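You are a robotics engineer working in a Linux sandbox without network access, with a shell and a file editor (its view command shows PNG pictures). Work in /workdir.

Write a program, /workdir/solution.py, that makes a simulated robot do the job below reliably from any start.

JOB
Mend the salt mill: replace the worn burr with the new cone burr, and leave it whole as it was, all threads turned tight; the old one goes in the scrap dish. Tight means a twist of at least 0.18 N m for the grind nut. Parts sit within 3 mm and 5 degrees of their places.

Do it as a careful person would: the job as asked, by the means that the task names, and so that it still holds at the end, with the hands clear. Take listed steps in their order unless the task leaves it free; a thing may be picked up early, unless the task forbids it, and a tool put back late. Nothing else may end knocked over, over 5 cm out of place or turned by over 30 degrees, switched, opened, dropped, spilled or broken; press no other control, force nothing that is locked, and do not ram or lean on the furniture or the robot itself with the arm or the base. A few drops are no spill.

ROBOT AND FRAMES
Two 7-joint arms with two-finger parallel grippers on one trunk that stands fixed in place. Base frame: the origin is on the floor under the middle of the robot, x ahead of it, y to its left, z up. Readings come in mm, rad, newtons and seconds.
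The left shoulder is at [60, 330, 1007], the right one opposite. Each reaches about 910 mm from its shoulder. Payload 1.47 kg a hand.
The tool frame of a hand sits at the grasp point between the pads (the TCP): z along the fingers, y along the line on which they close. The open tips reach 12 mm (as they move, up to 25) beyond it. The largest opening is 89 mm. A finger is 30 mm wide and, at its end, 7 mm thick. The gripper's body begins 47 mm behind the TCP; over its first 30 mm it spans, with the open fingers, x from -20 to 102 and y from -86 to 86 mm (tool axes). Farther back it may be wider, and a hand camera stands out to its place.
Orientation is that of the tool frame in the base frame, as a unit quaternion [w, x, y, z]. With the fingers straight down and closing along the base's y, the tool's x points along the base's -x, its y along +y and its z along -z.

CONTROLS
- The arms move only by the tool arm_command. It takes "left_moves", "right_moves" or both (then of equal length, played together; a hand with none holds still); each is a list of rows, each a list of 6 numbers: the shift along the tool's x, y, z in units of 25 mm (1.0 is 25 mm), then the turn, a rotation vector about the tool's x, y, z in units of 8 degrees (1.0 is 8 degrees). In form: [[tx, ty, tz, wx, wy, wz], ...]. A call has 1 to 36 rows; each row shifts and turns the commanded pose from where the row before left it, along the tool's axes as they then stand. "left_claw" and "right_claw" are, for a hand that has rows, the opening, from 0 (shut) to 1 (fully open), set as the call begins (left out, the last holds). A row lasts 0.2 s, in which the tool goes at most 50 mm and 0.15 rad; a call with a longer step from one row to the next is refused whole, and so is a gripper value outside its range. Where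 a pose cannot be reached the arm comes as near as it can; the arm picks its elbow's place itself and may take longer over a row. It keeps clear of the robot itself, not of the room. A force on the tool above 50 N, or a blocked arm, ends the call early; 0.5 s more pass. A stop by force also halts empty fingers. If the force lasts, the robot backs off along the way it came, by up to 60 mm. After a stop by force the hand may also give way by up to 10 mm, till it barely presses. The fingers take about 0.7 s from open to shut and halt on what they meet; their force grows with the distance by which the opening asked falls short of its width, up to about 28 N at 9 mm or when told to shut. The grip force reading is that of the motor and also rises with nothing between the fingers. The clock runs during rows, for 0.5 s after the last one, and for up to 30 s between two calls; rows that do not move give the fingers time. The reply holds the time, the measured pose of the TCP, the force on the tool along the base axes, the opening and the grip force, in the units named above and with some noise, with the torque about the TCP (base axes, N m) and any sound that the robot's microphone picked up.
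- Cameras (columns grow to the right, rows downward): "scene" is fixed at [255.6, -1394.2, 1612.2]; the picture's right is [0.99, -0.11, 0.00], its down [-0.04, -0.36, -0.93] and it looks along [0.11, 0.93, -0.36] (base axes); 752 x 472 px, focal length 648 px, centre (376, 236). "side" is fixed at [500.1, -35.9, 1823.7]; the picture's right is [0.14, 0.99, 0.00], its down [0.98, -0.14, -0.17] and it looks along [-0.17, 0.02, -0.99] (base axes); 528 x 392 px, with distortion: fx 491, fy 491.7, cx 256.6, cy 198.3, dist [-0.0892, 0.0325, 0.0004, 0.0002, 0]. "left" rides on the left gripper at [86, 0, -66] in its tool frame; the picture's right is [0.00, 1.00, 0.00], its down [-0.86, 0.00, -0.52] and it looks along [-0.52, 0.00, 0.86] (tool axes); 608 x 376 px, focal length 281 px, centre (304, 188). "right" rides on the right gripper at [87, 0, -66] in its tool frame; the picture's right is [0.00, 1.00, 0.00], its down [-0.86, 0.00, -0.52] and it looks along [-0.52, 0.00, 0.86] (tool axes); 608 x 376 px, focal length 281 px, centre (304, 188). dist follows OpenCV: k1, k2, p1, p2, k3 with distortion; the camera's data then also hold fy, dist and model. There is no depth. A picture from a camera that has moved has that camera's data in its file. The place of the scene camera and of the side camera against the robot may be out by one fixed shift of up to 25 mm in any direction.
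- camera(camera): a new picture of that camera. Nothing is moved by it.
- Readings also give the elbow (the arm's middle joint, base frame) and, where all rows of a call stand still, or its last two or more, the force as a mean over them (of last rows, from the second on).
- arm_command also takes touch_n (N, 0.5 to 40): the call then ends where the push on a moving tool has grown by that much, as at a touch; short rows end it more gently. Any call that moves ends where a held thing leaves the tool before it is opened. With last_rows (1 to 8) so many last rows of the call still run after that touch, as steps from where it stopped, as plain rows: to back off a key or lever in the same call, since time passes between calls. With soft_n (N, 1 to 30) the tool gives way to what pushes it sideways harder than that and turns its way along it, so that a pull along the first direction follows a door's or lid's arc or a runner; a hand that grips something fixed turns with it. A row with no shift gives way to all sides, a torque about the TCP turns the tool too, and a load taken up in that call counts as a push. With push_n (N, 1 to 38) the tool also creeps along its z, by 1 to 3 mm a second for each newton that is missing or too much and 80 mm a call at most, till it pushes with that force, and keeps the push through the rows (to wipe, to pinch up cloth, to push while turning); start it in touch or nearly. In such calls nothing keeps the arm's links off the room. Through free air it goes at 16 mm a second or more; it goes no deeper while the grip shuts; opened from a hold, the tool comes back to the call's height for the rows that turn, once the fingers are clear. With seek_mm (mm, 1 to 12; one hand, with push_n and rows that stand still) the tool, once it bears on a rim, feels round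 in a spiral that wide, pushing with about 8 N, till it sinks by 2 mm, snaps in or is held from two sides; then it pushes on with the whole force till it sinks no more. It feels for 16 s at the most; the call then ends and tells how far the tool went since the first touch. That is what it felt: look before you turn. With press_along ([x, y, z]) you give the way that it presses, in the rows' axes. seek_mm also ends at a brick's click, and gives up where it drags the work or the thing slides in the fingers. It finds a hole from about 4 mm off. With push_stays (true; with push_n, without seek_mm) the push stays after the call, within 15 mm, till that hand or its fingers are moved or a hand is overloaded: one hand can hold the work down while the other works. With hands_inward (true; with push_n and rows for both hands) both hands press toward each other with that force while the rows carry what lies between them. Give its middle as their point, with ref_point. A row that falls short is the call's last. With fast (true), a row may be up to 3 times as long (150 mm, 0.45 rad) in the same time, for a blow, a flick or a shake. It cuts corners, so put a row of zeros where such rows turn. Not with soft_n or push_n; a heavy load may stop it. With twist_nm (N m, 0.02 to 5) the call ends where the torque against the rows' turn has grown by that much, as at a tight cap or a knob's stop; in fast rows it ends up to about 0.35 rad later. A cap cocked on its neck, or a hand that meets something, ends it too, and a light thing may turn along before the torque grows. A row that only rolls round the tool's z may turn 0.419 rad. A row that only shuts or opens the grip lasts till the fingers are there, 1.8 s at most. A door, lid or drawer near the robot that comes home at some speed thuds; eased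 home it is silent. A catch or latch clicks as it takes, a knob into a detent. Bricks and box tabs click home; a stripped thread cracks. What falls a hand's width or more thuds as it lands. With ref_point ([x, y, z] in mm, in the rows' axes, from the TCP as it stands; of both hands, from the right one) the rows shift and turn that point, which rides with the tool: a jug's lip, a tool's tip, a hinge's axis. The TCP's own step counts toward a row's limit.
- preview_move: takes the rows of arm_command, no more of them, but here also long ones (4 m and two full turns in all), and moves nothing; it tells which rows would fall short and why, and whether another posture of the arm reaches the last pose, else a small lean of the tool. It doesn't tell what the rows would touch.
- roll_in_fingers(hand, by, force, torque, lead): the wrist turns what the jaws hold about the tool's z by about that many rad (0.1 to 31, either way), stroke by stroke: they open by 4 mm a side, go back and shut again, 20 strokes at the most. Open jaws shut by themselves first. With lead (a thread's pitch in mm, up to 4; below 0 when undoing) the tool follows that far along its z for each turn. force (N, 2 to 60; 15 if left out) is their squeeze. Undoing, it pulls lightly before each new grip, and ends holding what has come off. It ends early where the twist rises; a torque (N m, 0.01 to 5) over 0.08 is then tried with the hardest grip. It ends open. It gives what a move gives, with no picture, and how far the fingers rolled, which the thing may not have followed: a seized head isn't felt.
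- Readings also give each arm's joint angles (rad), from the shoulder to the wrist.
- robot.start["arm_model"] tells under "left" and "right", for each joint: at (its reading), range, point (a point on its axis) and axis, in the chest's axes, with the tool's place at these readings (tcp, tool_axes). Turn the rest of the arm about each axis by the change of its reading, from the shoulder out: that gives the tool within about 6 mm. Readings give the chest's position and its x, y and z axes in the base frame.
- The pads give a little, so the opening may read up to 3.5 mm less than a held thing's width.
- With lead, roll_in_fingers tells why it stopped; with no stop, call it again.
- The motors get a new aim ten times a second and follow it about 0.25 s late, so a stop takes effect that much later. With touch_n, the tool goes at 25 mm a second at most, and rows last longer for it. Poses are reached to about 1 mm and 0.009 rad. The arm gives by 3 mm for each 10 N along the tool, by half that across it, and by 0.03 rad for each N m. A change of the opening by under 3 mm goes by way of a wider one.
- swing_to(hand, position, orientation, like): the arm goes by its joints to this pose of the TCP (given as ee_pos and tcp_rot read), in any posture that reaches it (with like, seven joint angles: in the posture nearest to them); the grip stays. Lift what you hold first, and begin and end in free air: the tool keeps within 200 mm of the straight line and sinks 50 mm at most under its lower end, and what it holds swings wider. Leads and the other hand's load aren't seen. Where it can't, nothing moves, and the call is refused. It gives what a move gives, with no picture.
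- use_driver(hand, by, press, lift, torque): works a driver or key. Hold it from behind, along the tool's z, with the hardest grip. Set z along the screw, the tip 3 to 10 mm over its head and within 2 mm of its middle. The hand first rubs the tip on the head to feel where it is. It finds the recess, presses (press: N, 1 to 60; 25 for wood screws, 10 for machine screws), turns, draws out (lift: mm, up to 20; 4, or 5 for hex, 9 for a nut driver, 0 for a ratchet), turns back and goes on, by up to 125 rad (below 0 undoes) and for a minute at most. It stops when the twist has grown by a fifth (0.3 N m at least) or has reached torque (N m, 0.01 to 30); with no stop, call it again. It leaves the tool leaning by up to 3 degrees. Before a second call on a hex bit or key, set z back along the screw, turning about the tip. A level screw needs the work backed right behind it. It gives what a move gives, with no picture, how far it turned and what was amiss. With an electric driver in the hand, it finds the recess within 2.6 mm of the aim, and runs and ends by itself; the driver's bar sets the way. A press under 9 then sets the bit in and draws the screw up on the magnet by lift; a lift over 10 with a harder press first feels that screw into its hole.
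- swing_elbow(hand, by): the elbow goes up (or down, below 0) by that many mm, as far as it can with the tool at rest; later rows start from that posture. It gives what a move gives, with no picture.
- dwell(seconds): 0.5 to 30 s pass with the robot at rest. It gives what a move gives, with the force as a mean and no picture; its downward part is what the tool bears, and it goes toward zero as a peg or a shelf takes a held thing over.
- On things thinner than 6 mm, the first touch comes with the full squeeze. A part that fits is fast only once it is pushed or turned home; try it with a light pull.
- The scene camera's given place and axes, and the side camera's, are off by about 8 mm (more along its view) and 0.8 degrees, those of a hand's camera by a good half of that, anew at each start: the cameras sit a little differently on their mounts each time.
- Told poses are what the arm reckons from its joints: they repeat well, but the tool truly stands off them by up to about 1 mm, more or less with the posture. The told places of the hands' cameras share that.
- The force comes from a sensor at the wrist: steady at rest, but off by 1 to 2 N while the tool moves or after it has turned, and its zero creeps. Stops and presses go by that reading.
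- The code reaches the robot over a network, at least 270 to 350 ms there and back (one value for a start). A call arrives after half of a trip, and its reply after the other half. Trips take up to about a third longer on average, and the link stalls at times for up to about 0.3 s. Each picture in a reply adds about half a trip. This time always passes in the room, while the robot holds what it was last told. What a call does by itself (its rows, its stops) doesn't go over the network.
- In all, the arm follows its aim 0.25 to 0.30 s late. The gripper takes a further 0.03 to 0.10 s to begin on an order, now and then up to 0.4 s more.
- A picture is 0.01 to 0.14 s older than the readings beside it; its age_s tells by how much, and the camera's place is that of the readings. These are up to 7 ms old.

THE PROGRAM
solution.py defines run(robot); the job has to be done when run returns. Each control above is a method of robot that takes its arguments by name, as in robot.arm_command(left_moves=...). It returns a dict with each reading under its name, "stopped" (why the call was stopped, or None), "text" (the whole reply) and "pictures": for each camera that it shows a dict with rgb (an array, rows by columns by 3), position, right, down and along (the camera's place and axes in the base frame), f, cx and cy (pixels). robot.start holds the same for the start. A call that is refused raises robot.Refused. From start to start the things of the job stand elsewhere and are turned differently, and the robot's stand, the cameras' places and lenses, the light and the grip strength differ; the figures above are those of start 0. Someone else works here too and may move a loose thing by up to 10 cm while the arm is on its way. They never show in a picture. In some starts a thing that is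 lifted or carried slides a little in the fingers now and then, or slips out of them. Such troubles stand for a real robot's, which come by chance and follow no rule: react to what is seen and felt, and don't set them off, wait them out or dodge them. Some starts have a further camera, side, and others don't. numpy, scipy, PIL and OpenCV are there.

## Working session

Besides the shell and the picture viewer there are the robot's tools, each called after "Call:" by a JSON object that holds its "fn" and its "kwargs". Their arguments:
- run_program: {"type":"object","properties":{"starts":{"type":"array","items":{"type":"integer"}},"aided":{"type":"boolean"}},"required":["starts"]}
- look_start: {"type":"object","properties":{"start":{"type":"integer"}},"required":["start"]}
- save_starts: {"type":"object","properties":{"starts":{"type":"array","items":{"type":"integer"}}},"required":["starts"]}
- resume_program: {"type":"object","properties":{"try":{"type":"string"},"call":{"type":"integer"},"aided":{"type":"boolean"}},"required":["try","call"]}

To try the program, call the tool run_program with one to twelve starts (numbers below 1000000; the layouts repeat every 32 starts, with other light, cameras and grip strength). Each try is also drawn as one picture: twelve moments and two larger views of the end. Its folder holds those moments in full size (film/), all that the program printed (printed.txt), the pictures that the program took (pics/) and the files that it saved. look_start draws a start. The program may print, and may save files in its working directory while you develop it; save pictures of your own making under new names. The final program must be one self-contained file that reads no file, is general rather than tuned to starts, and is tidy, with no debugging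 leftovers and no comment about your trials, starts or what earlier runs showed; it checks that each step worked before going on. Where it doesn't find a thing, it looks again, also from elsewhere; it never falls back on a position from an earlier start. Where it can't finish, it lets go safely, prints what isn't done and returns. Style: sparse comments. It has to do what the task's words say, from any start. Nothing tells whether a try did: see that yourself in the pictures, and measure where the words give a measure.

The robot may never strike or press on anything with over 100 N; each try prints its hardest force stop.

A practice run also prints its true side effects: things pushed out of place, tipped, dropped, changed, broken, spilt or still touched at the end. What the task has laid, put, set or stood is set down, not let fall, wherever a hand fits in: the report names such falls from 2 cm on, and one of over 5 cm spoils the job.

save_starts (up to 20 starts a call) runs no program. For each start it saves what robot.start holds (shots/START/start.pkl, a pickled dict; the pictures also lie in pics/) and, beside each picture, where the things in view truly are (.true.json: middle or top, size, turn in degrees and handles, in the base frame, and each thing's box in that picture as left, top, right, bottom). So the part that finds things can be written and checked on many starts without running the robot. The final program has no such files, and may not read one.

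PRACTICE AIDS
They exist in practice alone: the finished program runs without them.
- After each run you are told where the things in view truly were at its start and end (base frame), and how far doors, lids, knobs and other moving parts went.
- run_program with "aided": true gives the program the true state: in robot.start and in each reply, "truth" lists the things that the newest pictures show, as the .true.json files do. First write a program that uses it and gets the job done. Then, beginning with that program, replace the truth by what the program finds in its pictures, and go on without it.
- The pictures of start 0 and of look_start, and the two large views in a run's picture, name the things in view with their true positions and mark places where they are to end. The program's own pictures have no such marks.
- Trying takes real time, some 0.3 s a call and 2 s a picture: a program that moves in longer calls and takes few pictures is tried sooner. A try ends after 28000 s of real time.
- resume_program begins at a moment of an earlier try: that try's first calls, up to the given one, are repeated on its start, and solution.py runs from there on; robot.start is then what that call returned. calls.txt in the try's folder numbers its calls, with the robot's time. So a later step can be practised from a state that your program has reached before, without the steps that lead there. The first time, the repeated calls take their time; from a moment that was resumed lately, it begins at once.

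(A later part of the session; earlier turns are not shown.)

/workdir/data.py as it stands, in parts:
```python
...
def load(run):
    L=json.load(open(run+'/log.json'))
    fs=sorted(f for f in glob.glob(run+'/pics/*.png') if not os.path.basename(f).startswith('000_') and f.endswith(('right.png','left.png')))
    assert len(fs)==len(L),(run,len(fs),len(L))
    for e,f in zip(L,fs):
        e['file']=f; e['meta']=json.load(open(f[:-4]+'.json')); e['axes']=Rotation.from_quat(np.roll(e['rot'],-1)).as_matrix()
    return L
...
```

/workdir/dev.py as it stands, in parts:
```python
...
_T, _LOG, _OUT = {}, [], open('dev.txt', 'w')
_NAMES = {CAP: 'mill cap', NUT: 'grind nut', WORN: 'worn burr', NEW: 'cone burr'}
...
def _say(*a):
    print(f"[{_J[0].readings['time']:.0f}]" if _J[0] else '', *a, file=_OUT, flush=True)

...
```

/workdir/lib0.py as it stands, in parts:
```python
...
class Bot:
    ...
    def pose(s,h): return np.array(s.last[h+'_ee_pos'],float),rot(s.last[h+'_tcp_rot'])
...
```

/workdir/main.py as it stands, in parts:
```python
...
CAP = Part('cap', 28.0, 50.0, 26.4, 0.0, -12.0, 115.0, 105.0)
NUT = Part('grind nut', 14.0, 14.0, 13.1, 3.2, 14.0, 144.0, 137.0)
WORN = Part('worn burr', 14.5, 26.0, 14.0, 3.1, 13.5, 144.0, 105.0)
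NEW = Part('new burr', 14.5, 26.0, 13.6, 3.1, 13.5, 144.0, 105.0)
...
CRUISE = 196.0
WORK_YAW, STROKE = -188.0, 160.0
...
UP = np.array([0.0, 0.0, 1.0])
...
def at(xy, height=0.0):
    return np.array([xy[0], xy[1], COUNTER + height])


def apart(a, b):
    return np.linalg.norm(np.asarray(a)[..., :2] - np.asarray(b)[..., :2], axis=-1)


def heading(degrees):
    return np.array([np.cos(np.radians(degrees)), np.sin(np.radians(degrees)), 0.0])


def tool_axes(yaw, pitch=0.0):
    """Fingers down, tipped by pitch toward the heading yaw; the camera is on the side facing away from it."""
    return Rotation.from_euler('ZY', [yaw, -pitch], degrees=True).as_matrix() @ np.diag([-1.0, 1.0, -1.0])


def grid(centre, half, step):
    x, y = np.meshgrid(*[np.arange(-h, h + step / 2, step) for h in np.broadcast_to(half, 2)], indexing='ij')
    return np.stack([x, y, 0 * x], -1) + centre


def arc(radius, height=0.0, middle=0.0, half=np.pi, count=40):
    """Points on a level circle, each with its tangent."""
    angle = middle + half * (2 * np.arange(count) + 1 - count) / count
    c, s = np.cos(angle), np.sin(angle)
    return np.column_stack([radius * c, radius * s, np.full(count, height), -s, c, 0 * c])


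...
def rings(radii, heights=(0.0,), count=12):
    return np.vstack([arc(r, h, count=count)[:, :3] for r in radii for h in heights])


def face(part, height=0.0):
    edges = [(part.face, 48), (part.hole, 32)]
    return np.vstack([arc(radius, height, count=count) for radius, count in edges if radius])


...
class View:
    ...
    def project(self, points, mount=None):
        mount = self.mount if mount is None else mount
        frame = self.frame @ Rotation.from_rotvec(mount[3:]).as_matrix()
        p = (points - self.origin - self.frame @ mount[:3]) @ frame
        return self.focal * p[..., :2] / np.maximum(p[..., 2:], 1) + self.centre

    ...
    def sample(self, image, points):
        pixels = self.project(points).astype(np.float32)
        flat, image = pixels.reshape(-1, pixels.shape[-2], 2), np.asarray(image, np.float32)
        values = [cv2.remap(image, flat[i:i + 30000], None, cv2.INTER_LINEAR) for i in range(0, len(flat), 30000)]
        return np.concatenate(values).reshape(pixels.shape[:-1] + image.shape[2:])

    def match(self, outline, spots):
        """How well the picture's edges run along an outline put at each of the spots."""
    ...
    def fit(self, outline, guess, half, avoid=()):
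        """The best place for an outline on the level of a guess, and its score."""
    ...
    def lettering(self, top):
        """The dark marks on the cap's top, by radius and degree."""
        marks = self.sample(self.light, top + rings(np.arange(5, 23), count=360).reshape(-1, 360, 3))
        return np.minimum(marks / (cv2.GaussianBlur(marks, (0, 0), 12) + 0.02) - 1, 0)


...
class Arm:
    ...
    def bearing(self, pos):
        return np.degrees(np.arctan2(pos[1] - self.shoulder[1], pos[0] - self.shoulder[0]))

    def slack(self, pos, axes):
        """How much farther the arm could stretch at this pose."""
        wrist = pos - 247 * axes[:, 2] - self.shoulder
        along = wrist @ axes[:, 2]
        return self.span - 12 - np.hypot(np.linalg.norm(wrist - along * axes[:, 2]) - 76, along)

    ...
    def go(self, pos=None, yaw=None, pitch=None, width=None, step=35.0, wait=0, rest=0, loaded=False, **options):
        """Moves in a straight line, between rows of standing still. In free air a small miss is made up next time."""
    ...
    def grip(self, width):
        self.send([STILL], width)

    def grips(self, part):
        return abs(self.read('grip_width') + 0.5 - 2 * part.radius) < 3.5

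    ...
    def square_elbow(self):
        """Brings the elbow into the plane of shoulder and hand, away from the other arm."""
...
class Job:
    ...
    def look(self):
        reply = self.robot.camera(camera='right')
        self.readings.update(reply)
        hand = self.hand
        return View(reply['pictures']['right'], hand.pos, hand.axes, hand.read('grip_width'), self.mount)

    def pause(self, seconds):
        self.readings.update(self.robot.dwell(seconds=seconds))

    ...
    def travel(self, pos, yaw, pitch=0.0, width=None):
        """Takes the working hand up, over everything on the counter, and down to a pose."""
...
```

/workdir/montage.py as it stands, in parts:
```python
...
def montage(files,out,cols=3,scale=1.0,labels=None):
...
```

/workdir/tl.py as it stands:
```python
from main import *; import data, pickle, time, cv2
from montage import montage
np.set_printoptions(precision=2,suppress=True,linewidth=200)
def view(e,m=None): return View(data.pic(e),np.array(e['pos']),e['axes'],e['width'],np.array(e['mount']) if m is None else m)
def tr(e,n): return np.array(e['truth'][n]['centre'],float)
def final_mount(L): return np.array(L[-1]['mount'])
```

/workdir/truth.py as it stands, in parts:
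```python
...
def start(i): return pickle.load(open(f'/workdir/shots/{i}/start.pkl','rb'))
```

Call:
{"fn": "resume_program", "kwargs": {"try": "023_start16", "call": 193, "aided": true}}

```text
start 16: the program crashed; ended at 375 s after 14 calls; force stops 1, the hardest at 53 N; side effects: none; picture: runs/029_start16/film.png
truly, at the start (base frame, mm): salt mill middle [631.0, -219.0, 962.0], turned -160.0 degrees; cone burr middle [556.0, -161.0, 903.0], turned 66.0 degrees; mill cap middle [631.0, -219.0, 1020.0], turned -160.0 degrees; scrap top [600.0, 11.0, 894.0], turned -109.0 degrees; scrap dish middle [600.0, 11.0, 900.0], turned -109.0 degrees
truly, at the end (base frame, mm): salt mill middle [633.0, -217.0, 962.0], turned -161.0 degrees; cone burr middle [633.0, -217.0, 1008.0], turned -84.0 degrees; grind nut middle [602.0, -303.0, 897.0], turned -163.0 degrees; mill cap middle [646.0, -346.0, 915.0], turned 157.0 degrees; worn burr middle [552.0, -348.0, 903.0], turned -44.0 degrees; scrap top [600.0, 11.0, 894.0], turned -109.0 degrees; kitchen scale tare button middle [754.0, -345.0, 909.0], slid to -0.0 (shut 0.0, open 2.0); kitchen scale middle [840.0, -290.0, 899.0], turned -90.0 degrees; cereal bowl middle [790.0, -480.0, 921.0], turned -90.0 degrees; teaspoon middle [720.0, -50.0, 897.0], turned -90.0 degrees; kettle switch middle [813.0, -88.0, 928.0], turned to 0.0 degrees (shut 0.0, open 14.0); cutlery drawer middle [701.0, -523.0, 750.0], slid to 0.0 (shut 0.0, open 420.0); scrap dish middle [600.0, 11.0, 900.0], turned -109.0 degrees; kettle middle [910.0, -64.0, 1004.0], turned -90.0 degrees; tumbler middle [900.0, -570.0, 936.0], turned -90.0 degrees; kettle base middle [910.0, -32.0, 901.0], turned -90.0 degrees
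truly, parts that move: kitchen scale tare button slides from 0 (shut) to 2 (open) mm: -0 at the start, -0 to -0 on the way, -0 at the end; cutlery drawer slides from 0 (shut) to 420 (open) mm: 0 at the start, 0 to 0 on the way, 0 at the end; cloth drawer slides from 0 (shut) to 420 (open) mm: 0 at the start, 0 to 0 on the way, 0 at the end; kettle switch turns from 0 (shut) to 14 (open) degrees: 0 at the start, 0 to 0 on the way, 0 at the end; kettle lid turns from 0 (shut) to 82 (open) degrees: -0 at the start, -0 to -0 on the way, -0 at the end
023_start16:193 349.7
grind nut 30 moved [  2.  -2. -30.] tilt 1 0
Traceback (most recent call last):
  File "solution.py", line 1124, in run
    drops(NUT,(30,60,100,150,150,150),(600,-300))
    ~~~~~^^^^^^^^^^^^^^^^^^^^^^^^^^^^^^^^^^^^^^^^
  File "solution.py", line 1119, in drops
    h.go(at(c,part.height+part.sink),step=15); h.grip(0)
    ~~~~^^^^^^^^^^^^^^^^^^^^^^^^^^^^^^^^^^^^^
  File "solution.py", line 1049, in w
    r = fn(self, *a, **k)
  File "solution.py", line 354, in go
    raise Stuck(f'the {self.side} arm was stopped on its way')
<run_path>.Stuck: the right arm was stopped on its way
```

```bash
cd /workdir; cat > b1.py <<'E'
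j.look()
def st(p): 
    o=_T[_NAMES[p]]; return np.array(o['centre']),o['tilt']
def drops(part,heights,xy):
    for H in heights:
        c,t=st(part)
        if not (t<5 or t>175) or c[2]<880 or c[0]>720 or apart(c,j.mill)<120: print('cannot repick',c,t); return
        j.travel(at(c,part.height+part.sink+40),WORK_YAW+90,width=2*part.radius+22)
        h.go(at(c,part.height+part.sink),step=15); h.grip(0)
        j.travel(at(xy,H+part.height+part.sink),WORK_YAW+90); h.go(rest=1)
        if not h.grips(part): print('slipped',st(part)); j.pause(2); continue
        c0,t0=st(part); h.grip(2*part.radius+15); j.pause(2); c,t=st(part)
        print(part.name,H,'moved',c-c0,'tilt',t0,t)
drops(NUT,(60,100,150,150,150),(600,-520))
j.travel(at(T0['mill cap'],CRUISE),WORK_YAW); j.look()
drops(CAP,(60,100,150,150),(610,-400))
E
python3 mk.py b1.py 023_start16:193
```

```text
(no output)
```

Call:
{"fn": "resume_program", "kwargs": {"try": "023_start16", "call": 193, "aided": true}}

```text
start 16: the program crashed; ended at 381 s after 19 calls; force stops 0; side effects: none; picture: runs/030_start16/film.png
truly, at the start (base frame, mm): salt mill middle [631.0, -219.0, 962.0], turned -160.0 degrees; cone burr middle [556.0, -161.0, 903.0], turned 66.0 degrees; mill cap middle [631.0, -219.0, 1020.0], turned -160.0 degrees; scrap top [600.0, 11.0, 894.0], turned -109.0 degrees; scrap dish middle [600.0, 11.0, 900.0], turned -109.0 degrees
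truly, at the end (base frame, mm): salt mill middle [631.0, -219.0, 962.0], turned -159.0 degrees; cone burr middle [631.0, -219.0, 1008.0], turned -82.0 degrees; grind nut middle [574.0, -500.0, 897.0], turned -83.0 degrees; mill cap middle [610.0, -371.0, 915.0], turned -160.0 degrees; worn burr middle [552.0, -348.0, 903.0], turned -44.0 degrees; scrap top [600.0, 11.0, 894.0], turned -109.0 degrees; cereal bowl middle [790.0, -480.0, 921.0], turned -90.0 degrees; kitchen scale tare button middle [754.0, -345.0, 909.0], slid to -0.0 (shut 0.0, open 2.0); cutlery drawer middle [701.0, -523.0, 750.0], slid to 0.0 (shut 0.0, open 420.0); tumbler middle [900.0, -570.0, 936.0], turned -90.0 degrees; kitchen scale middle [840.0, -290.0, 899.0], turned -90.0 degrees
truly, parts that move: kitchen scale tare button slides from 0 (shut) to 2 (open) mm: -0 at the start, -0 to -0 on the way, -0 at the end; cutlery drawer slides from 0 (shut) to 420 (open) mm: 0 at the start, 0 to 0 on the way, 0 at the end; cloth drawer slides from 0 (shut) to 420 (open) mm: 0 at the start, 0 to 0 on the way, 0 at the end; kettle switch turns from 0 (shut) to 14 (open) degrees: 0 at the start, 0 to 0 on the way, 0 at the end
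023_start16:193 349.7
grind nut 60 moved [-32.  21. -60.] tilt 1 180
Traceback (most recent call last):
  File "solution.py", line 1124, in run
    drops(NUT,(60,100,150,150,150),(600,-520))
    ~~~~~^^^^^^^^^^^^^^^^^^^^^^^^^^^^^^^^^^^^^
  File "solution.py", line 1120, in drops
    j.travel(at(xy,H+part.height+part.sink),WORK_YAW+90); h.go(rest=1)
    ~~~~~~~~^^^^^^^^^^^^^^^^^^^^^^^^^^^^^^^^^^^^^^^^^^^^
  File "solution.py", line 596, in travel
    hand.go([*pos[:2], level], yaw, pitch, width, step=30)
    ~~~~~~~^^^^^^^^^^^^^^^^^^^^^^^^^^^^^^^^^^^^^^^^^^^^^^^
  File "solution.py", line 1049, in w
    r = fn(self, *a, **k)
  File "solution.py", line 354, in go
    raise Stuck(f'the {self.side} arm was stopped on its way')
<run_path>.Stuck: the right arm was stopped on its way
```

```bash
cd /workdir; cat runs/030_start16/dev.txt; cat runs/030_start16/calls.txt | tail -22; cat runs/027_start23/dev.txt; ls runs/030_start16/film
```

```text
[361] MOVED grind nut [549.0, -450.0, 1065.0] [600.0, -521.0, 1065.0] tilt 1
[366] MOVED grind nut [599.0, -520.0, 957.0] [567.0, -499.0, 897.0] tilt 180
[378] MOVED grind nut [567.0, -499.0, 897.0] [573.0, -500.0, 898.0] tilt 176
[378] heard thud
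[380] STOP stopped in row 1 (right hand): the held thing left the tool; the commanded pose is now the measured one
191 348.1 s arm_command
192 349.4 s arm_command
193 349.7 s camera
194 350.1 s camera
195 352.6 s arm_command
196 353.9 s arm_command
197 355.9 s arm_command
198 357.3 s arm_command
199 358.8 s arm_command
200 361.2 s arm_command
201 362.6 s arm_command
202 364.4 s arm_command
203 365.7 s arm_command
204 366.9 s arm_command
205 369.7 s dwell
206 371.6 s arm_command
207 372.8 s arm_command
208 374.9 s arm_command
209 376.5 s arm_command
210 377.9 s arm_command
211 380.1 s arm_command
212 381.1 s arm_command
[230] SLID grind nut [-0.4  0.5 21.3] [ 93.8  52.  188.6] tilt 180 tcp [602.4, -220.2, 1085.3]
[230] heard thud
[230] STOP stopped in row 11 (right hand): the held thing left the tool; the commanded pose is now the measured one
00_349s.png
01_349s.png
02_349s.png
03_370s.png
04_370s.png
05_370s.png
06_370s.png
07_370s.png
08_370s.png
09_381s.png
10_381s.png
11_381s.png
```

```bash
cd /workdir; cat montage.py; cat > t11.py <<'E'
from tl import *
def crop(e,name,size=60,zoom=4):
    v=view(e); p=v.project(tr(e,name)); rgb=cv2.imread(e['file'])
    return cv2.resize(cv2.getRectSubPix(rgb,(size,size),tuple(map(float,p))),None,fx=240/size,fy=240/size,interpolation=cv2.INTER_CUBIC)
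rows=[]
for run,name,calls,size in (('024_start19','grind nut',(222,225,229,231,239,242,247,249),70),('024_start23','grind nut',None,70),('024_start14','mill cap',None,130)):
    L=[e for e in data.load('runs/'+run) if name in e['truth']]
    if calls: L=[e for e in L if e['call'] in calls]
    else: L=[e for e in L if e['truth'][name]['tilt']>170 and e['truth'][name]['centre'][2]<925 and e['tag'].endswith(('pick','look_round'))][:4]
    print(run,[(e['call'],e['truth'][name]['tilt']) for e in L])
    rows+=[crop(e,name,size) for e in L]
while len(rows)%4: rows.append(0*rows[0])
cv2.imwrite('v/inv.png',np.vstack([np.hstack(rows[i:i+4]) for i in range(0,len(rows),4)]))
E
python3 t11.py
```

```text
import sys,cv2,numpy as np
def montage(files,out,cols=3,scale=1.0,labels=None):
    ims=[]
    for i,f in enumerate(files):
        im=cv2.imread(f) if isinstance(f,str) else f
        if im is None: continue
        if scale!=1: im=cv2.resize(im,None,fx=scale,fy=scale,interpolation=cv2.INTER_AREA if scale<1 else cv2.INTER_CUBIC)
        im=im.copy()
        lab=labels[i] if labels else (f[-32:] if isinstance(f,str) else str(i))
        cv2.putText(im,lab,(3,12),cv2.FONT_HERSHEY_SIMPLEX,0.42,(0,255,255),1)
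        ims.append(im)
    h=max(i.shape[0] for i in ims); w=max(i.shape[1] for i in ims)
    rows=(len(ims)+cols-1)//cols
    M=np.zeros((rows*h,cols*w,3),np.uint8)
    for k,im in enumerate(ims):
        r,c=divmod(k,cols); M[r*h:r*h+im.shape[0],c*w:c*w+im.shape[1]]=im
    cv2.imwrite(out,M)
if __name__=='__main__':
    montage(sys.argv[4:],sys.argv[1],int(sys.argv[2]),float(sys.argv[3]))
024_start19 [(222, 0), (225, 0), (229, 0), (231, 1), (239, 180), (242, 180), (247, 180), (249, 180)]
024_start23 [(157, 180), (169, 180), (172, 180), (177, 180)]
024_start14 [(334, 180), (337, 180), (339, 180), (341, 180)]
```

View /workdir/v/inv.png

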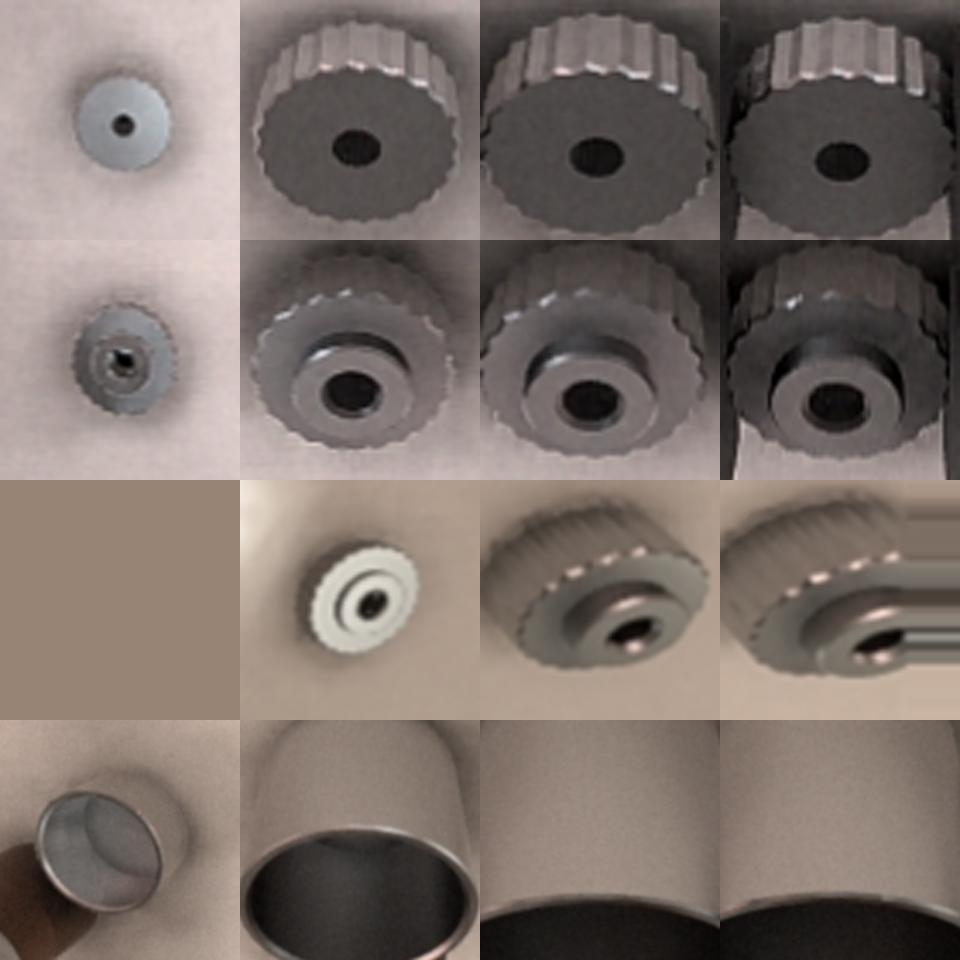

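```bash
cd /workdir
cat > t12.py <<'E'
from tl import *
def scan(run,name,calls,rs,levels):
    L=[e for e in data.load('runs/'+run) if e['call'] in calls]; V=[(view(e),tr(e,name)) for e in L]
    print(name,[e['truth'][name]['tilt'] for e in L])
    out=np.array([[np.mean([v.fit(arc(r,0,count=40),at(c,l),0.8)[1] for v,c in V]) for l in levels] for r in rs])
    pk=(out==ndimage.maximum_filter(out,5))&(out>0.45)
    for i,k in zip(*np.nonzero(pk)): print('   r',rs[i],'level',levels[k],round(out[i,k],2))
scan('024_start19','grind nut',(239,242,247),np.arange(2,16,0.25),np.arange(6,17,0.5))
scan('024_start23','grind nut',(169,172),np.arange(2,16,0.25),np.arange(6,17,0.5))
scan('024_start14','mill cap',(334,337),np.arange(22,30,0.25),np.arange(44,54,0.5))
scan('024_start14','mill cap',(334,),np.arange(22,30,0.25),np.arange(-3,8,0.5))
L=[e for e in data.load('runs/023_start16') if 'worn burr' in e['truth'] and e['truth']['worn burr']['tilt']>170]
ims=[]
for e in L:
    v=view(e); c=tr(e,'worn burr'); p=v.project(c)
    if 30<p[0]<578 and 30<p[1]<346: ims.append((np.linalg.norm(v.eye-c),e['call'],cv2.resize(cv2.getRectSubPix(cv2.imread(e['file']),(60,60),tuple(map(float,p))),None,fx=4,fy=4,interpolation=cv2.INTER_CUBIC)))
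ims.sort(key=lambda x:x[0]); print([(round(a),b) for a,b,_ in ims])
montage([i[2] for i in ims[:8]],'v/inv.png',4)
E
python3 t12.py
```

```text
grind nut [180, 180, 180]
   r 2.0 level 6.0 0.91
   r 2.5 level 7.5 0.9
   r 3.25 level 12.5 1.63
   r 5.25 level 13.5 0.76
   r 6.25 level 16.0 0.81
   r 6.5 level 12.5 0.85
   r 7.25 level 10.0 0.87
   r 7.75 level 15.5 1.06
   r 10.0 level 13.5 0.98
   r 10.75 level 6.0 0.63
   r 13.25 level 6.0 0.65
   r 13.75 level 9.5 1.19
grind nut [180, 180]
   r 2.5 level 6.5 0.63
   r 3.0 level 12.0 1.55
   r 3.25 level 10.0 1.45
   r 5.25 level 13.5 0.93
   r 5.5 level 11.5 0.95
   r 5.5 level 15.5 0.84
   r 6.0 level 14.0 0.9
   r 7.75 level 10.0 0.94
   r 8.25 level 12.5 1.01
   r 10.5 level 7.0 0.63
   r 10.75 level 11.5 1.09
   r 13.25 level 9.5 1.56
mill cap [180, 180]
   r 22.75 level 49.0 0.72
   r 24.0 level 45.0 0.75
   r 25.25 level 48.5 1.31
   r 27.25 level 50.5 1.62
   r 27.5 level 47.0 1.24
mill cap [180]
   r 22.0 level 1.0 0.53
   r 22.25 level -2.0 0.53
   r 24.25 level 7.5 0.74
   r 24.5 level 6.0 0.74
   r 24.75 level 3.0 0.74
   r 25.0 level 1.0 0.74
   r 26.0 level 7.5 0.63
   r 29.75 level -1.5 0.75
[(238, 149), (276, 206), (283, 156), (295, 165), (295, 166), (297, 179), (309, 202), (310, 185), (318, 210), (331, 223), (338, 153), (348, 204), (350, 208), (351, 163), (352, 181), (372, 217), (405, 221), (444, 215)]
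```

View /workdir/v/inv.png

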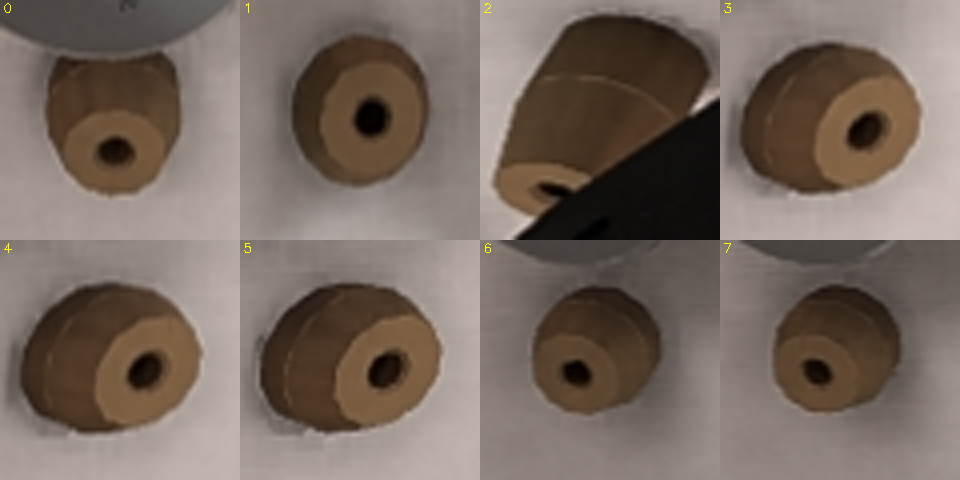

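```bash
cd /workdir; cp main.py main_v1.py; cat > pose.py <<'E'
from tl import *
PROFILE={CAP:(((-25,27.7),(25,27.0)),(23,25.4)), NUT:(((-7,8.0),(-3,8.0),(-3,13.5),(7,13.4)),(7,3.2)),
         NEW:(((-13,10.7),(1,14.3),(13,13.9)),(13,3.1)), WORN:(((-13,10.7),(1,14.3),(13,14.0)),(13,3.1))}
Pose=namedtuple('Pose','middle axis')
def unit(v): return v/(np.linalg.norm(v)+1e-9)
def outline(part, axis, sight):
    """The edges of a part round its middle that can be seen from the direction sight."""
    profile,(depth,bore)=PROFILE[part]
    levels, radii = np.transpose(profile)
    front = unit(sight - (sight @ axis) * axis)
    frame = np.array([front, np.cross(axis, front), axis])
    sight = frame @ unit(sight)
    circles = [*profile, (levels[0], bore), (depth, bore)]
    edges = [arc(radius, level, count=int(16 + 2 * radius)) for level, radius in circles]
    for level in np.arange(levels[0] + 1, levels[-1], 1.8 / max(sight[0], 0.1)):
        edges += [[0, side * np.interp(level, levels, radii), level, 0, 0, 1] for side in (1, -1)]
    edges = np.vstack(edges)
    rays = edges[:, None, :3] + np.arange(1, 75, 0.5)[:, None] * sight
    radius, level = np.hypot(rays[..., 0], rays[..., 1]), rays[..., 2]
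    solid = (radius < np.interp(level, levels, radii, 0, 0) - 0.15) & ((radius > bore + 0.15) | (level > depth))
    return (edges[~solid.any(1)].reshape(-1, 3) @ frame).reshape(-1, 6)
def rest_height(part, axis):
    levels,radii=np.transpose(PROFILE[part][0])
    return np.max(radii*np.hypot(*axis[:2]) - levels*axis[2])+0.3*np.hypot(*axis[:2])
def weigh(views, part, axis, xy, half):
    middle=at(xy, rest_height(part,axis))
    O=[outline(part,axis,v.eye-middle) for v in views]
    step=1.4
    spots=grid(middle,half,step).reshape(-1,3)
    for _ in range(2):
        sc=[v.match(o,spots) for v,o in zip(views,O)]
        ev=sum((s-0.5)*len(o) for s,o in zip(sc,O)); k=ev.argmax(); best=spots[k]; means=[s[k] for s in sc]
        spots,step=grid(best,step,step/3).reshape(-1,3),step/3
    return ev.max()/len(views),Pose(best,axis),means
def draw(e,v,part,pose,size=80):
    im=cv2.imread(e['file']); p=v.project(pose.middle); z=240/size
    c=cv2.resize(cv2.getRectSubPix(im,(size,size),tuple(map(float,p))),None,fx=z,fy=z,interpolation=cv2.INTER_CUBIC)
    for q in v.project(pose.middle+outline(part,pose.axis,v.eye-pose.middle)[:,:3]):
        q=(q-p+size/2)*z-0.5; cv2.circle(c,(int(round(q[0])),int(round(q[1]))),1,(0,255,0),-1)
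    return c
NAMES={CAP:'mill cap',NUT:'grind nut',WORN:'worn burr',NEW:'cone burr'}
E
cat > t13.py <<'E'
from pose import *
import glob
res={}
for run in sorted(glob.glob('runs/024_*'))+['runs/023_start16']:
    for e in data.load(run):
        if e['held'] or not e['tag'].endswith(('pick','look_round','park')): continue
        v=None
        for part,n in NAMES.items():
            o=e['truth'].get(n)
            if not o or not 890<o['centre'][2]<916 or 10<o['tilt']<170 or part is WORN and o['centre'][2]>904: continue
            c=tr(e,n)
            if apart(c,e['pos'])>70: continue
            v=v or view(e)
            if v.sample(v.seen,c+rings([part.radius],(part.height/2,))).mean()<0.9: continue
            s=1 if o['tilt']<90 else -1
            a=weigh([v],part,s*UP,c,5); b=weigh([v],part,-s*UP,c,10)
            l=max((weigh([v],part,heading(y),c,10) for y in range(0,360,30)),key=lambda x:x[0])
            oth=weigh([v],NUT if part in(NEW,WORN) else NEW,UP,c,8)
            res.setdefault((part.name,s,'near' if e['pos'][2]<1050 else 'far'),[]).append((a[0],a[2][0],a[0]-b[0],a[0]-l[0],a[0]-oth[0],apart(a[1].middle,c)))
for k,r in sorted(res.items()):
    r=np.array(r); print(k,len(r),'min',r.min(0),'med',np.median(r,0),'max err',r[:,5].max().round(1))
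E
time python3 t13.py
```

```text
('cap', -1, 'far') 1 min [72.6   0.83 14.6  71.98 55.09  0.81] med [72.6   0.83 14.6  71.98 55.09  0.81] max err 0.8
('cap', -1, 'near') 5 min [43.41  0.7   0.85 59.85 81.    0.61] med [ 59.59   0.77   8.12  63.72 103.97   1.54] max err 2.2
('cap', 1, 'far') 10 min [ 63.67   0.97 -14.37  50.43  60.09   0.19] med [77.05  1.09 16.84 82.09 92.39  1.12] max err 1.4
('cap', 1, 'near') 29 min [ 24.4    0.66 -30.64 -18.89  56.85   0.19] med [51.62  0.87 -6.38 58.3  78.67  0.81] max err 3.9
('grind nut', -1, 'far') 1 min [62.62  0.92 18.01 75.57 35.81  0.81] med [62.62  0.92 18.01 75.57 35.81  0.81] max err 0.8
('grind nut', -1, 'near') 4 min [54.27  0.87 37.59 54.89 39.01  0.19] med [61.53  0.92 49.05 60.3  86.15  0.78] max err 1.3
('grind nut', 1, 'far') 11 min [52.34  1.04 27.56 58.96 17.68  0.19] med [68.73  1.21 30.04 69.24 28.67  0.85] max err 1.8
('grind nut', 1, 'near') 33 min [46.59  1.   58.24 37.94 44.89  0.19] med [67.15  1.22 74.94 62.35 77.84  0.81] max err 1.7
('new burr', 1, 'far') 17 min [81.75  1.3  39.54 68.64 32.4   0.19] med [98.    1.44 61.22 78.49 52.17  0.87] max err 1.7
('new burr', 1, 'near') 36 min [29.51  0.77 11.79 32.28 26.97  0.19] med [48.52  0.92 37.29 57.52 55.02  0.81] max err 2.0
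real	0m29.422s
user	0m27.787s
sys	0m1.248s
```

```bash
cd /workdir; sed -i 's/CAP:(((-25,27.7),(25,27.0)),(23,25.4))/CAP:(((-25,27.6),(23.5,27.9),(25,26.4)),(23,25.4))/' pose.py; cat > t14.py <<'E'
from pose import *
import glob
ims=[]
for run in sorted(glob.glob('runs/024_*')):
    L=data.load(run); e0=[e for e in L if e['tag'].endswith('remove_cap')][0]
    ref=view(e0).lettering(at(e0['mill'],155)); out=[]
    for e in L:
        o=e['truth'].get('mill cap')
        if e['held'] or not e['tag'].endswith(('pick','look_round','park')) or not o or not 890<o['centre'][2]<916 or 10<o['tilt']<170: continue
        c=tr(e,'mill cap')
        if apart(c,e['pos'])>70: continue
        v=view(e); s=1 if o['tilt']<90 else -1
        top=v.fit(face(CAP),at(c,50),4)[0]; m=v.lettering(top)
        a,b=ref-ref.mean(1,keepdims=True),m-m.mean(1,keepdims=True)
        cor=np.fft.irfft((np.fft.rfft(a)*np.fft.rfft(b).conj()).sum(0))/np.linalg.norm(a)/np.linalg.norm(b)
        d=weigh([v],CAP,UP,c,5)[0]-weigh([v],CAP,-UP,c,5)[0]
        out.append(f"{'U' if s>0 else 'INV'}{int(e['pos'][2]-890)}:{cor.max():.2f}/{d:.0f}")
        if e['pos'][2]>1050: ims.append(draw(e,v,CAP,Pose(top-25*UP,s*UP),110))
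    print(run,*out)
montage(ims,'v/inv.png',4)
E
time python3 t14.py
```

```text
runs/024_start14 U94:0.77/61 U84:0.56/56 U210:0.67/43 U57:0.09/48 U39:0.02/23 U211:0.37/61 U81:0.73/61 U37:0.69/29 INV82:0.10/21 INV38:0.24/-21 INV95:0.10/-2 INV211:0.20/25 INV82:0.18/2 INV38:0.13/-18
runs/024_start15 U94:0.79/92 U210:0.56/60 U81:0.78/101 U37:0.37/20
runs/024_start17 U95:0.78/83 U210:0.50/58 U81:0.80/99 U38:0.80/117
runs/024_start18 U95:0.63/81
runs/024_start19 U104:0.84/102
runs/024_start20 U95:0.73/99
runs/024_start21 U94:0.83/106 U210:0.44/41 U81:0.82/117 U38:0.83/63
runs/024_start22 U95:0.75/83 U210:0.34/41 U82:0.76/78 U38:0.78/57
runs/024_start23 U94:0.82/85 U211:0.50/65
runs/024_start24 U94:0.80/92 U210:0.56/68 U82:0.75/47 U38:0.43/62
runs/024_start25 U101:0.81/128 U211:0.41/60 U81:0.73/61 U37:0.73/58
runs/024_start26 U93:0.65/87 U211:0.42/59 U81:0.63/87 U38:0.67/65
real	0m5.053s
user	0m4.977s
sys	0m0.124s
```

View /workdir/v/inv.png

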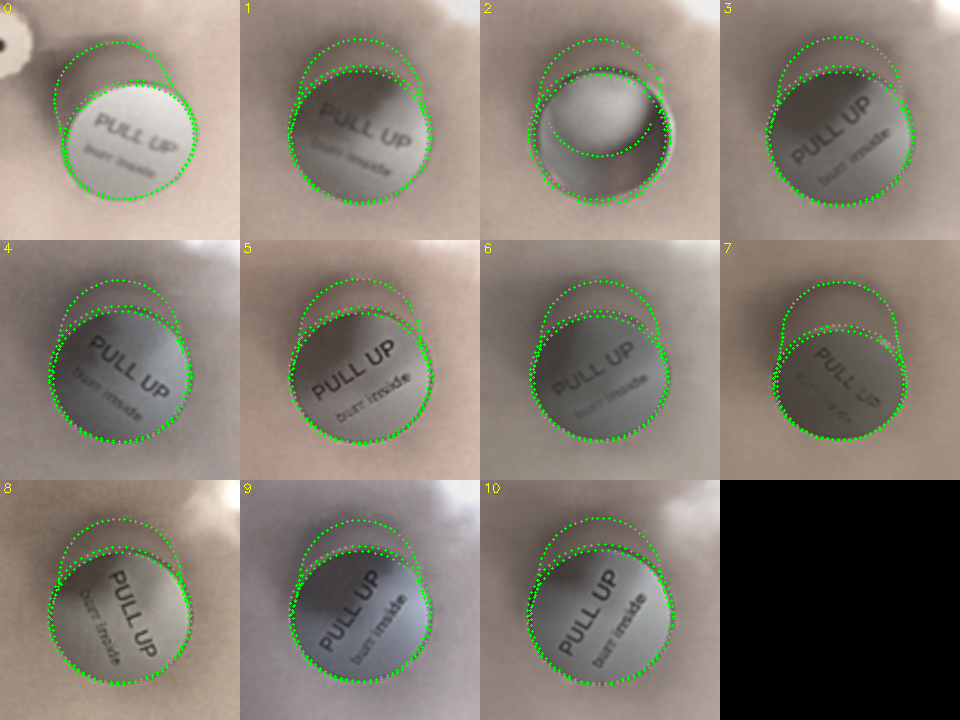

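```bash
cd /workdir
cat > b1.py <<'E'
j.travel(at((550,-400),CRUISE),WORK_YAW); h.square_elbow()
def prev(poses):
    rows=[];p,a=h.pos,h.axes
    for q,b in poses:
        rows.append([*a.T@(q-p)/25,*np.degrees(Rotation.from_matrix(a.T@b).as_rotvec())/8]); p,a=q,b
    return robot.preview_move(right_moves=[[float(x) for x in r] for r in rows])
first=True
for xy in ((480,-400),(620,-450),(600,-150),(580,80)):
    line=[]
    for rel in range(30,331,30):
        yaw=h.bearing(xy)-rel; s=''
        for pitch in (-60,30):
            mid=(h.yaw+yaw)/2
            r=prev([(at(xy,CRUISE),tool_axes(mid)),(at(xy,CRUISE),tool_axes(yaw)),(at(xy,CRUISE),tool_axes(yaw,pitch)),(at(xy,30),tool_axes(yaw,pitch))])
            if first or rel==60 and xy[0]==480: print({k:v for k,v in r.items() if k not in('pictures','truth')}); first=False
            import re
            s+=f" {pitch}:{int(h.slack(at(xy,30),tool_axes(yaw,pitch)))}:{r['text'][:0]}"
            _say(xy,rel,round(yaw),pitch,int(h.slack(at(xy,30),tool_axes(yaw,pitch))),r['text'].replace('\n',' | '))
E
python3 mk.py b1.py 023_start16:193
```

```text
(no output)
```

Call:
{"fn": "resume_program", "kwargs": {"try": "023_start16", "call": 193, "aided": true}}

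```text
start 16: the program ran to its end; ended at 382 s after 91 calls; force stops 0; side effects: none; picture: runs/031_start16/film.png
truly, at the start (base frame, mm): salt mill middle [631.0, -219.0, 962.0], turned -160.0 degrees; cone burr middle [556.0, -161.0, 903.0], turned 66.0 degrees; mill cap middle [631.0, -219.0, 1020.0], turned -160.0 degrees; scrap top [600.0, 11.0, 894.0], turned -109.0 degrees; scrap dish middle [600.0, 11.0, 900.0], turned -109.0 degrees
truly, at the end (base frame, mm): salt mill middle [631.0, -219.0, 962.0], turned -159.0 degrees; cone burr middle [631.0, -219.0, 1008.0], turned -82.0 degrees; grind nut middle [550.0, -450.0, 897.0], turned -161.0 degrees; mill cap middle [610.0, -371.0, 915.0], turned -160.0 degrees; worn burr middle [552.0, -348.0, 903.0], turned -44.0 degrees; scrap top [600.0, 11.0, 894.0], turned -109.0 degrees; kitchen scale tare button middle [754.0, -345.0, 909.0], slid to -0.0 (shut 0.0, open 2.0); cereal bowl middle [790.0, -480.0, 921.0], turned -90.0 degrees; kitchen scale middle [840.0, -290.0, 899.0], turned -90.0 degrees; cutlery drawer middle [701.0, -523.0, 750.0], slid to 0.0 (shut 0.0, open 420.0); teaspoon middle [720.0, -50.0, 897.0], turned -90.0 degrees; tumbler middle [900.0, -570.0, 936.0], turned -90.0 degrees; kettle switch middle [813.0, -88.0, 928.0], turned to 0.0 degrees (shut 0.0, open 14.0)
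truly, parts that move: kitchen scale tare button slides from 0 (shut) to 2 (open) mm: -0 at the start, -0 to -0 on the way, -0 at the end; cutlery drawer slides from 0 (shut) to 420 (open) mm: 0 at the start, 0 to 0 on the way, 0 at the end; cloth drawer slides from 0 (shut) to 420 (open) mm: 0 at the start, 0 to 0 on the way, 0 at the end; kettle switch turns from 0 (shut) to 14 (open) degrees: 0 at the start, 0 to 0 on the way, 0 at the end
023_start16:193 349.7
{'stopped': None, 'text': 'every row is in reach', 'every row is in reach': ''}
{'stopped': None, 'text': 'every row is in reach', 'every row is in reach': ''}
{'stopped': None, 'text': 'every row is in reach', 'every row is in reach': ''}
```

```bash
cd /workdir; cut -c1-260 runs/031_start16/dev.txt | grep -v "every row" ; echo; grep "every row" runs/031_start16/dev.txt | awk '{printf "%s%s %s %s s%s; ", $2,$3,$4,$6,$7}'; python3 - <<'E'
import pickle
st=pickle.load(open('/workdir/shots/0/start.pkl','rb')); print(st['arm_model']['right'])
E
cat kin.py
```

```text
[356] (620, -450) 30 -42 -60 -89 right hand would fall short: row 3, 4 (row 3: the arm is stretched; short by 0.0 mm and 0.768 rad; no clear posture reaches the last pose from here)
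[356] (620, -450) 60 -72 -60 -12 right hand would fall short: row 3, 4 (row 3: the arm is stretched; short by 1.0 mm and 0.541 rad; another posture of the arm reaches the last pose)
[356] (620, -450) 150 -162 30 1 right hand would fall short: row 3, 4 (row 3: the arm is stretched; short by 1.0 mm and 0.262 rad; another posture of the arm reaches the last pose)
[356] (620, -450) 180 -192 30 -14 right hand would fall short: row 3, 4 (row 3: the arm is stretched; short by 0.0 mm and 0.297 rad; no clear posture reaches the last pose from here; it does with the tool turned by [-0.052, -0.262, 0.0] rad about the base axes
[356] (620, -450) 210 -222 30 1 right hand would fall short: row 3, 4 (row 3: the arm is stretched; short by 1.0 mm and 0.262 rad; another posture of the arm reaches the last pose)
[356] (620, -450) 300 -312 -60 -12 right hand would fall short: row 3, 4 (row 3: the arm is stretched; short by 1.0 mm and 0.541 rad; another posture of the arm reaches the last pose)
[356] (620, -450) 330 -342 -60 -89 right hand would fall short: row 3, 4 (row 3: the arm is stretched; short by 0.0 mm and 0.768 rad; no clear posture reaches the last pose from here)
[356] (600, -150) 30 -12 -60 -86 right hand would fall short: row 3, 4 (row 3: the arm is stretched; short by 1.0 mm and 0.75 rad; no clear posture reaches the last pose from here)
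[356] (600, -150) 60 -42 -60 -8 right hand would fall short: row 3, 4 (row 3: the arm is stretched; short by 1.0 mm and 0.506 rad; another posture of the arm reaches the last pose)
[356] (600, -150) 150 -132 30 4 right hand would fall short: row 3, 4 (row 3: the arm is stretched; short by 1.0 mm and 0.244 rad; another posture of the arm reaches the last pose)
[356] (600, -150) 180 -162 30 -11 right hand would fall short: row 3, 4 (row 3: the arm is stretched; short by 1.0 mm and 0.297 rad; another posture of the arm reaches the last pose)
[356] (600, -150) 210 -192 30 4 right hand would fall short: row 3, 4 (row 3: the arm is stretched; short by 1.0 mm and 0.244 rad; another posture of the arm reaches the last pose)
[356] (600, -150) 300 -282 -60 -8 right hand would fall short: row 3, 4 (row 3: the arm is stretched; short by 2.0 mm and 0.506 rad; another posture of the arm reaches the last pose)
[356] (600, -150) 330 -312 -60 -86 right hand would fall short: row 3, 4 (row 3: the arm is stretched; short by 1.0 mm and 0.75 rad; no clear posture reaches the last pose from here)
[356] (580, 80) 30 8 -60 -177 right hand would fall short: row 1, 2, 3, 4 (row 1: the arm is stretched; short by 39.0 mm and 0.14 rad; no clear posture reaches the last pose from here)
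[356] (580, 80) 30 8 30 137 right hand would fall short: row 1, 2 (row 1: the arm is stretched; short by 39.0 mm and 0.14 rad; another posture of the arm reaches the last pose)
[356] (580, 80) 60 -22 -60 -97 right hand would fall short: row 1, 2, 3, 4 (row 1: the arm is stretched; short by 37.0 mm and 0.105 rad; no clear posture reaches the last pose from here)
[356] (580, 80) 60 -22 30 89 right hand would fall short: row 1, 2, 3 (row 1: the arm is stretched; short by 37.0 mm and 0.105 rad; another posture of the arm reaches the last pose)
[356] (580, 80) 90 -52 -60 12 right hand would fall short: row 1, 2, 3 (row 1: the arm is stretched; short by 38.0 mm and 0.087 rad; another posture of the arm reaches the last pose)
[356] (580, 80) 90 -52 30 24 right hand would fall short: row 1, 2, 3, 4 (row 1: the arm is stretched; short by 38.0 mm and 0.087 rad; another posture of the arm reaches the last pose)
[356] (580, 80) 120 -82 -60 125 right hand would fall short: row 1, 2 (row 1: the arm is stretched; short by 38.0 mm and 0.07 rad; another posture of the arm reaches the last pose)
[356] (580, 80) 120 -82 30 -39 right hand would fall short: row 1, 2, 3, 4 (row 1: the arm is stretched; short by 38.0 mm and 0.07 rad; no clear posture reaches the last pose from here; it does with the tool turned by [0.419, -0.262, 0.192] rad about the base 
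[356] (580, 80) 150 -112 -60 204 right hand would fall short: row 1, 2 (row 1: the arm is stretched; short by 38.0 mm and 0.052 rad; another posture of the arm reaches the last pose)
[356] (580, 80) 150 -112 30 -85 right hand would fall short: row 1, 2, 3, 4 (row 1: the arm is stretched; short by 38.0 mm and 0.052 rad; no clear posture reaches the last pose from here; it does with the tool turned by [0.227, -0.436, 0.192] rad about the bas
[356] (580, 80) 180 -142 -60 225 right hand would fall short: row 1, 2 (row 1: the arm is stretched; short by 37.0 mm and 0.035 rad; another posture of the arm reaches the last pose)
[356] (580, 80) 180 -142 30 -101 right hand would fall short: row 1, 2, 3, 4 (row 1: the arm is stretched; short by 37.0 mm and 0.035 rad; no clear posture reaches the last pose from here)
[356] (580, 80) 210 -172 -60 204 right hand would fall short: row 1, 2 (row 1: the arm is stretched; short by 38.0 mm and 0.017 rad; another posture of the arm reaches the last pose)
[356] (580, 80) 210 -172 30 -85 right hand would fall short: row 1, 2, 3, 4 (row 1: the arm is stretched; short by 38.0 mm and 0.017 rad; no clear posture reaches the last pose from here; it does with the tool turned by [0.367, -0.314, -0.192] rad about the ba
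[356] (580, 80) 240 -202 -60 125 right hand would fall short: row 1, 2 (row 1: the arm is stretched; short by 37.0 mm and 0.017 rad; another posture of the arm reaches the last pose)
[356] (580, 80) 240 -202 30 -39 right hand would fall short: row 1, 2, 3, 4 (row 1: the arm is stretched; short by 37.0 mm and 0.017 rad; no clear posture reaches the last pose from here; it does with the tool turned by [0.419, -0.175, -0.262] rad about the ba
[356] (580, 80) 270 -232 -60 12 right hand would fall short: row 1, 2, 3 (row 1: the arm is stretched; short by 38.0 mm and 0.035 rad; another posture of the arm reaches the last pose)
[356] (580, 80) 270 -232 30 24 right hand would fall short: row 1, 2, 3, 4 (row 1: the arm is stretched; short by 38.0 mm and 0.035 rad; another posture of the arm reaches the last pose)
[356] (580, 80) 300 -262 -60 -97 right hand would fall short: row 1, 2, 3, 4 (row 1: the arm is stretched; short by 37.0 mm and 0.052 rad; no clear posture reaches the last pose from here)
[356] (580, 80) 300 -262 30 89 right hand would fall short: row 1, 2, 3 (row 1: the arm is stretched; short by 37.0 mm and 0.052 rad; another posture of the arm reaches the last pose)
[356] (580, 80) 330 -292 -60 -177 right hand would fall short: row 1, 2, 3, 4 (row 1: the arm is stretched; short by 38.0 mm and 0.07 rad; no clear posture reaches the last pose from here)
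[356] (580, 80) 330 -292 30 137 right hand would fall short: row 1, 2 (row 1: the arm is stretched; short by 38.0 mm and 0.07 rad; another posture of the arm reaches the last pose)

(480,-400) 30 -60 s52; (480,-400) 30 30 s363; (480,-400) 60 -60 s124; (480,-400) 60 30 s311; (480,-400) 90 -60 s226; (480,-400) 90 30 s244; (480,-400) 120 -60 s341; (480,-400) 120 30 s183; (480,-400) 150 -60 s436; (480,-400) 150 30 s141; (480,-400) 180 -60 s460; (480,-400) 180 30 s125; (480,-400) 210 -60 s436; (480,-400) 210 30 s141; (480,-400) 240 -60 s341; (480,-400) 240 30 s183; (480,-400) 270 -60 s226; (480,-400) 270 30 s244; (480,-400) 300 -60 s124; (480,-400) 300 30 s311; (480,-400) 330 -60 s52; (480,-400) 330 30 s363; (620,-450) 30 30 s224; (620,-450) 60 30 s175; (620,-450) 90 -60 s95; (620,-450) 90 30 s109; (620,-450) 120 -60 s209; (620,-450) 120 30 s46; (620,-450) 150 -60 s293; (620,-450) 180 -60 s314; (620,-450) 210 -60 s293; (620,-450) 240 -60 s209; (620,-450) 240 30 s46; (620,-450) 270 -60 s95; (620,-450) 270 30 s109; (620,-450) 300 30 s175; (620,-450) 330 30 s224; (600,-150) 30 30 s228; (600,-150) 60 30 s178; (600,-150) 90 -60 s98; (600,-150) 90 30 s112; (600,-150) 120 -60 s212; (600,-150) 120 30 s49; (600,-150) 150 -60 s296; (600,-150) 180 -60 s317; (600,-150) 210 -60 s296; (600,-150) 240 -60 s212; (600,-150) 240 30 s49; (600,-150) 270 -60 s98; (600,-150) 270 30 s112; (600,-150) 300 30 s178; (600,-150) 330 30 s228; {'at': [1.26711, -0.42848, -0.50231, 1.57307, -0.21468, 1.93766, -2.41606], 'range': [[-3.05433, 3.05433], [-2.02458, 2.05949], [-3.05433, 3.05433], [-0.05236, 3.15905], [-3.05433, 3.05433], [-1.65806, 3.10669], [-3.05433, 3.05433]], 'point': [[60.0, -330.0, 0.0], [60.0, -330.0, 0.0], [23.6, -446.2, 266.5], [60.2, -413.8, 285.6], [289.8, -232.8, 480.2], [289.8, -232.8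, 480.2], [346.9, -182.1, 383.5]], 'axis': [[0.0, 0.0, 1.0], [-0.9542, 0.299, 0.0], [-0.1242, -0.3964, 0.9096], [-0.7054, 0.68, 0.2], [0.6981, 0.6177, 0.3621], [-0.6631, 0.7486, 0.0014], [0.0019, 0.0036, -1.0]], 'slides': [False, False, False, False, False, False, False], 'tcp': [347.2, -181.6, 233.7], 'tool_axes': [[-1.0, 0.0006, -0.0019], [0.0006, 1.0, 0.0036], [0.0019, 0.0036, -1.0]]}
import numpy as np
from scipy.spatial.transform import Rotation as Rot
from scipy.optimize import least_squares
class Kin:
    def __init__(s,m,chest=(0,0,1007)):
        s.q0=np.array(m['at']); s.lo,s.hi=np.array(m['range']).T
        s.pt=np.array(m['point'])+chest; s.ax=np.array(m['axis']); s.ax/=np.linalg.norm(s.ax,axis=1)[:,None]
        s.tcp=np.array(m['tcp'])+chest; s.R=np.array(m['tool_axes']).T
    def fk(s,q,full=False):
        R=np.eye(3);t=np.zeros(3);P=[]
        for i in range(7):
            P.append(R@s.pt[i]+t)
            Ri=Rot.from_rotvec(s.ax[i]*(q[i]-s.q0[i])).as_matrix()
            t=R@(s.pt[i]-Ri@s.pt[i])+t; R=R@Ri
        p=R@s.tcp+t
        return (p,R@s.R,np.array(P)) if full else (p,R@s.R)
    def ik(s,p,R,q,w=1.0):
        q=np.clip(q,s.lo+.06,s.hi-.06)
        def f(x):
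            a,B=s.fk(x); return np.r_[a-p,200*Rot.from_matrix(B@R.T).as_rotvec(),w*(x-q)]
        r=least_squares(f,q,bounds=(s.lo+.05,s.hi-.05),max_nfev=60)
        return r.x,np.linalg.norm(r.fun[:6])
```

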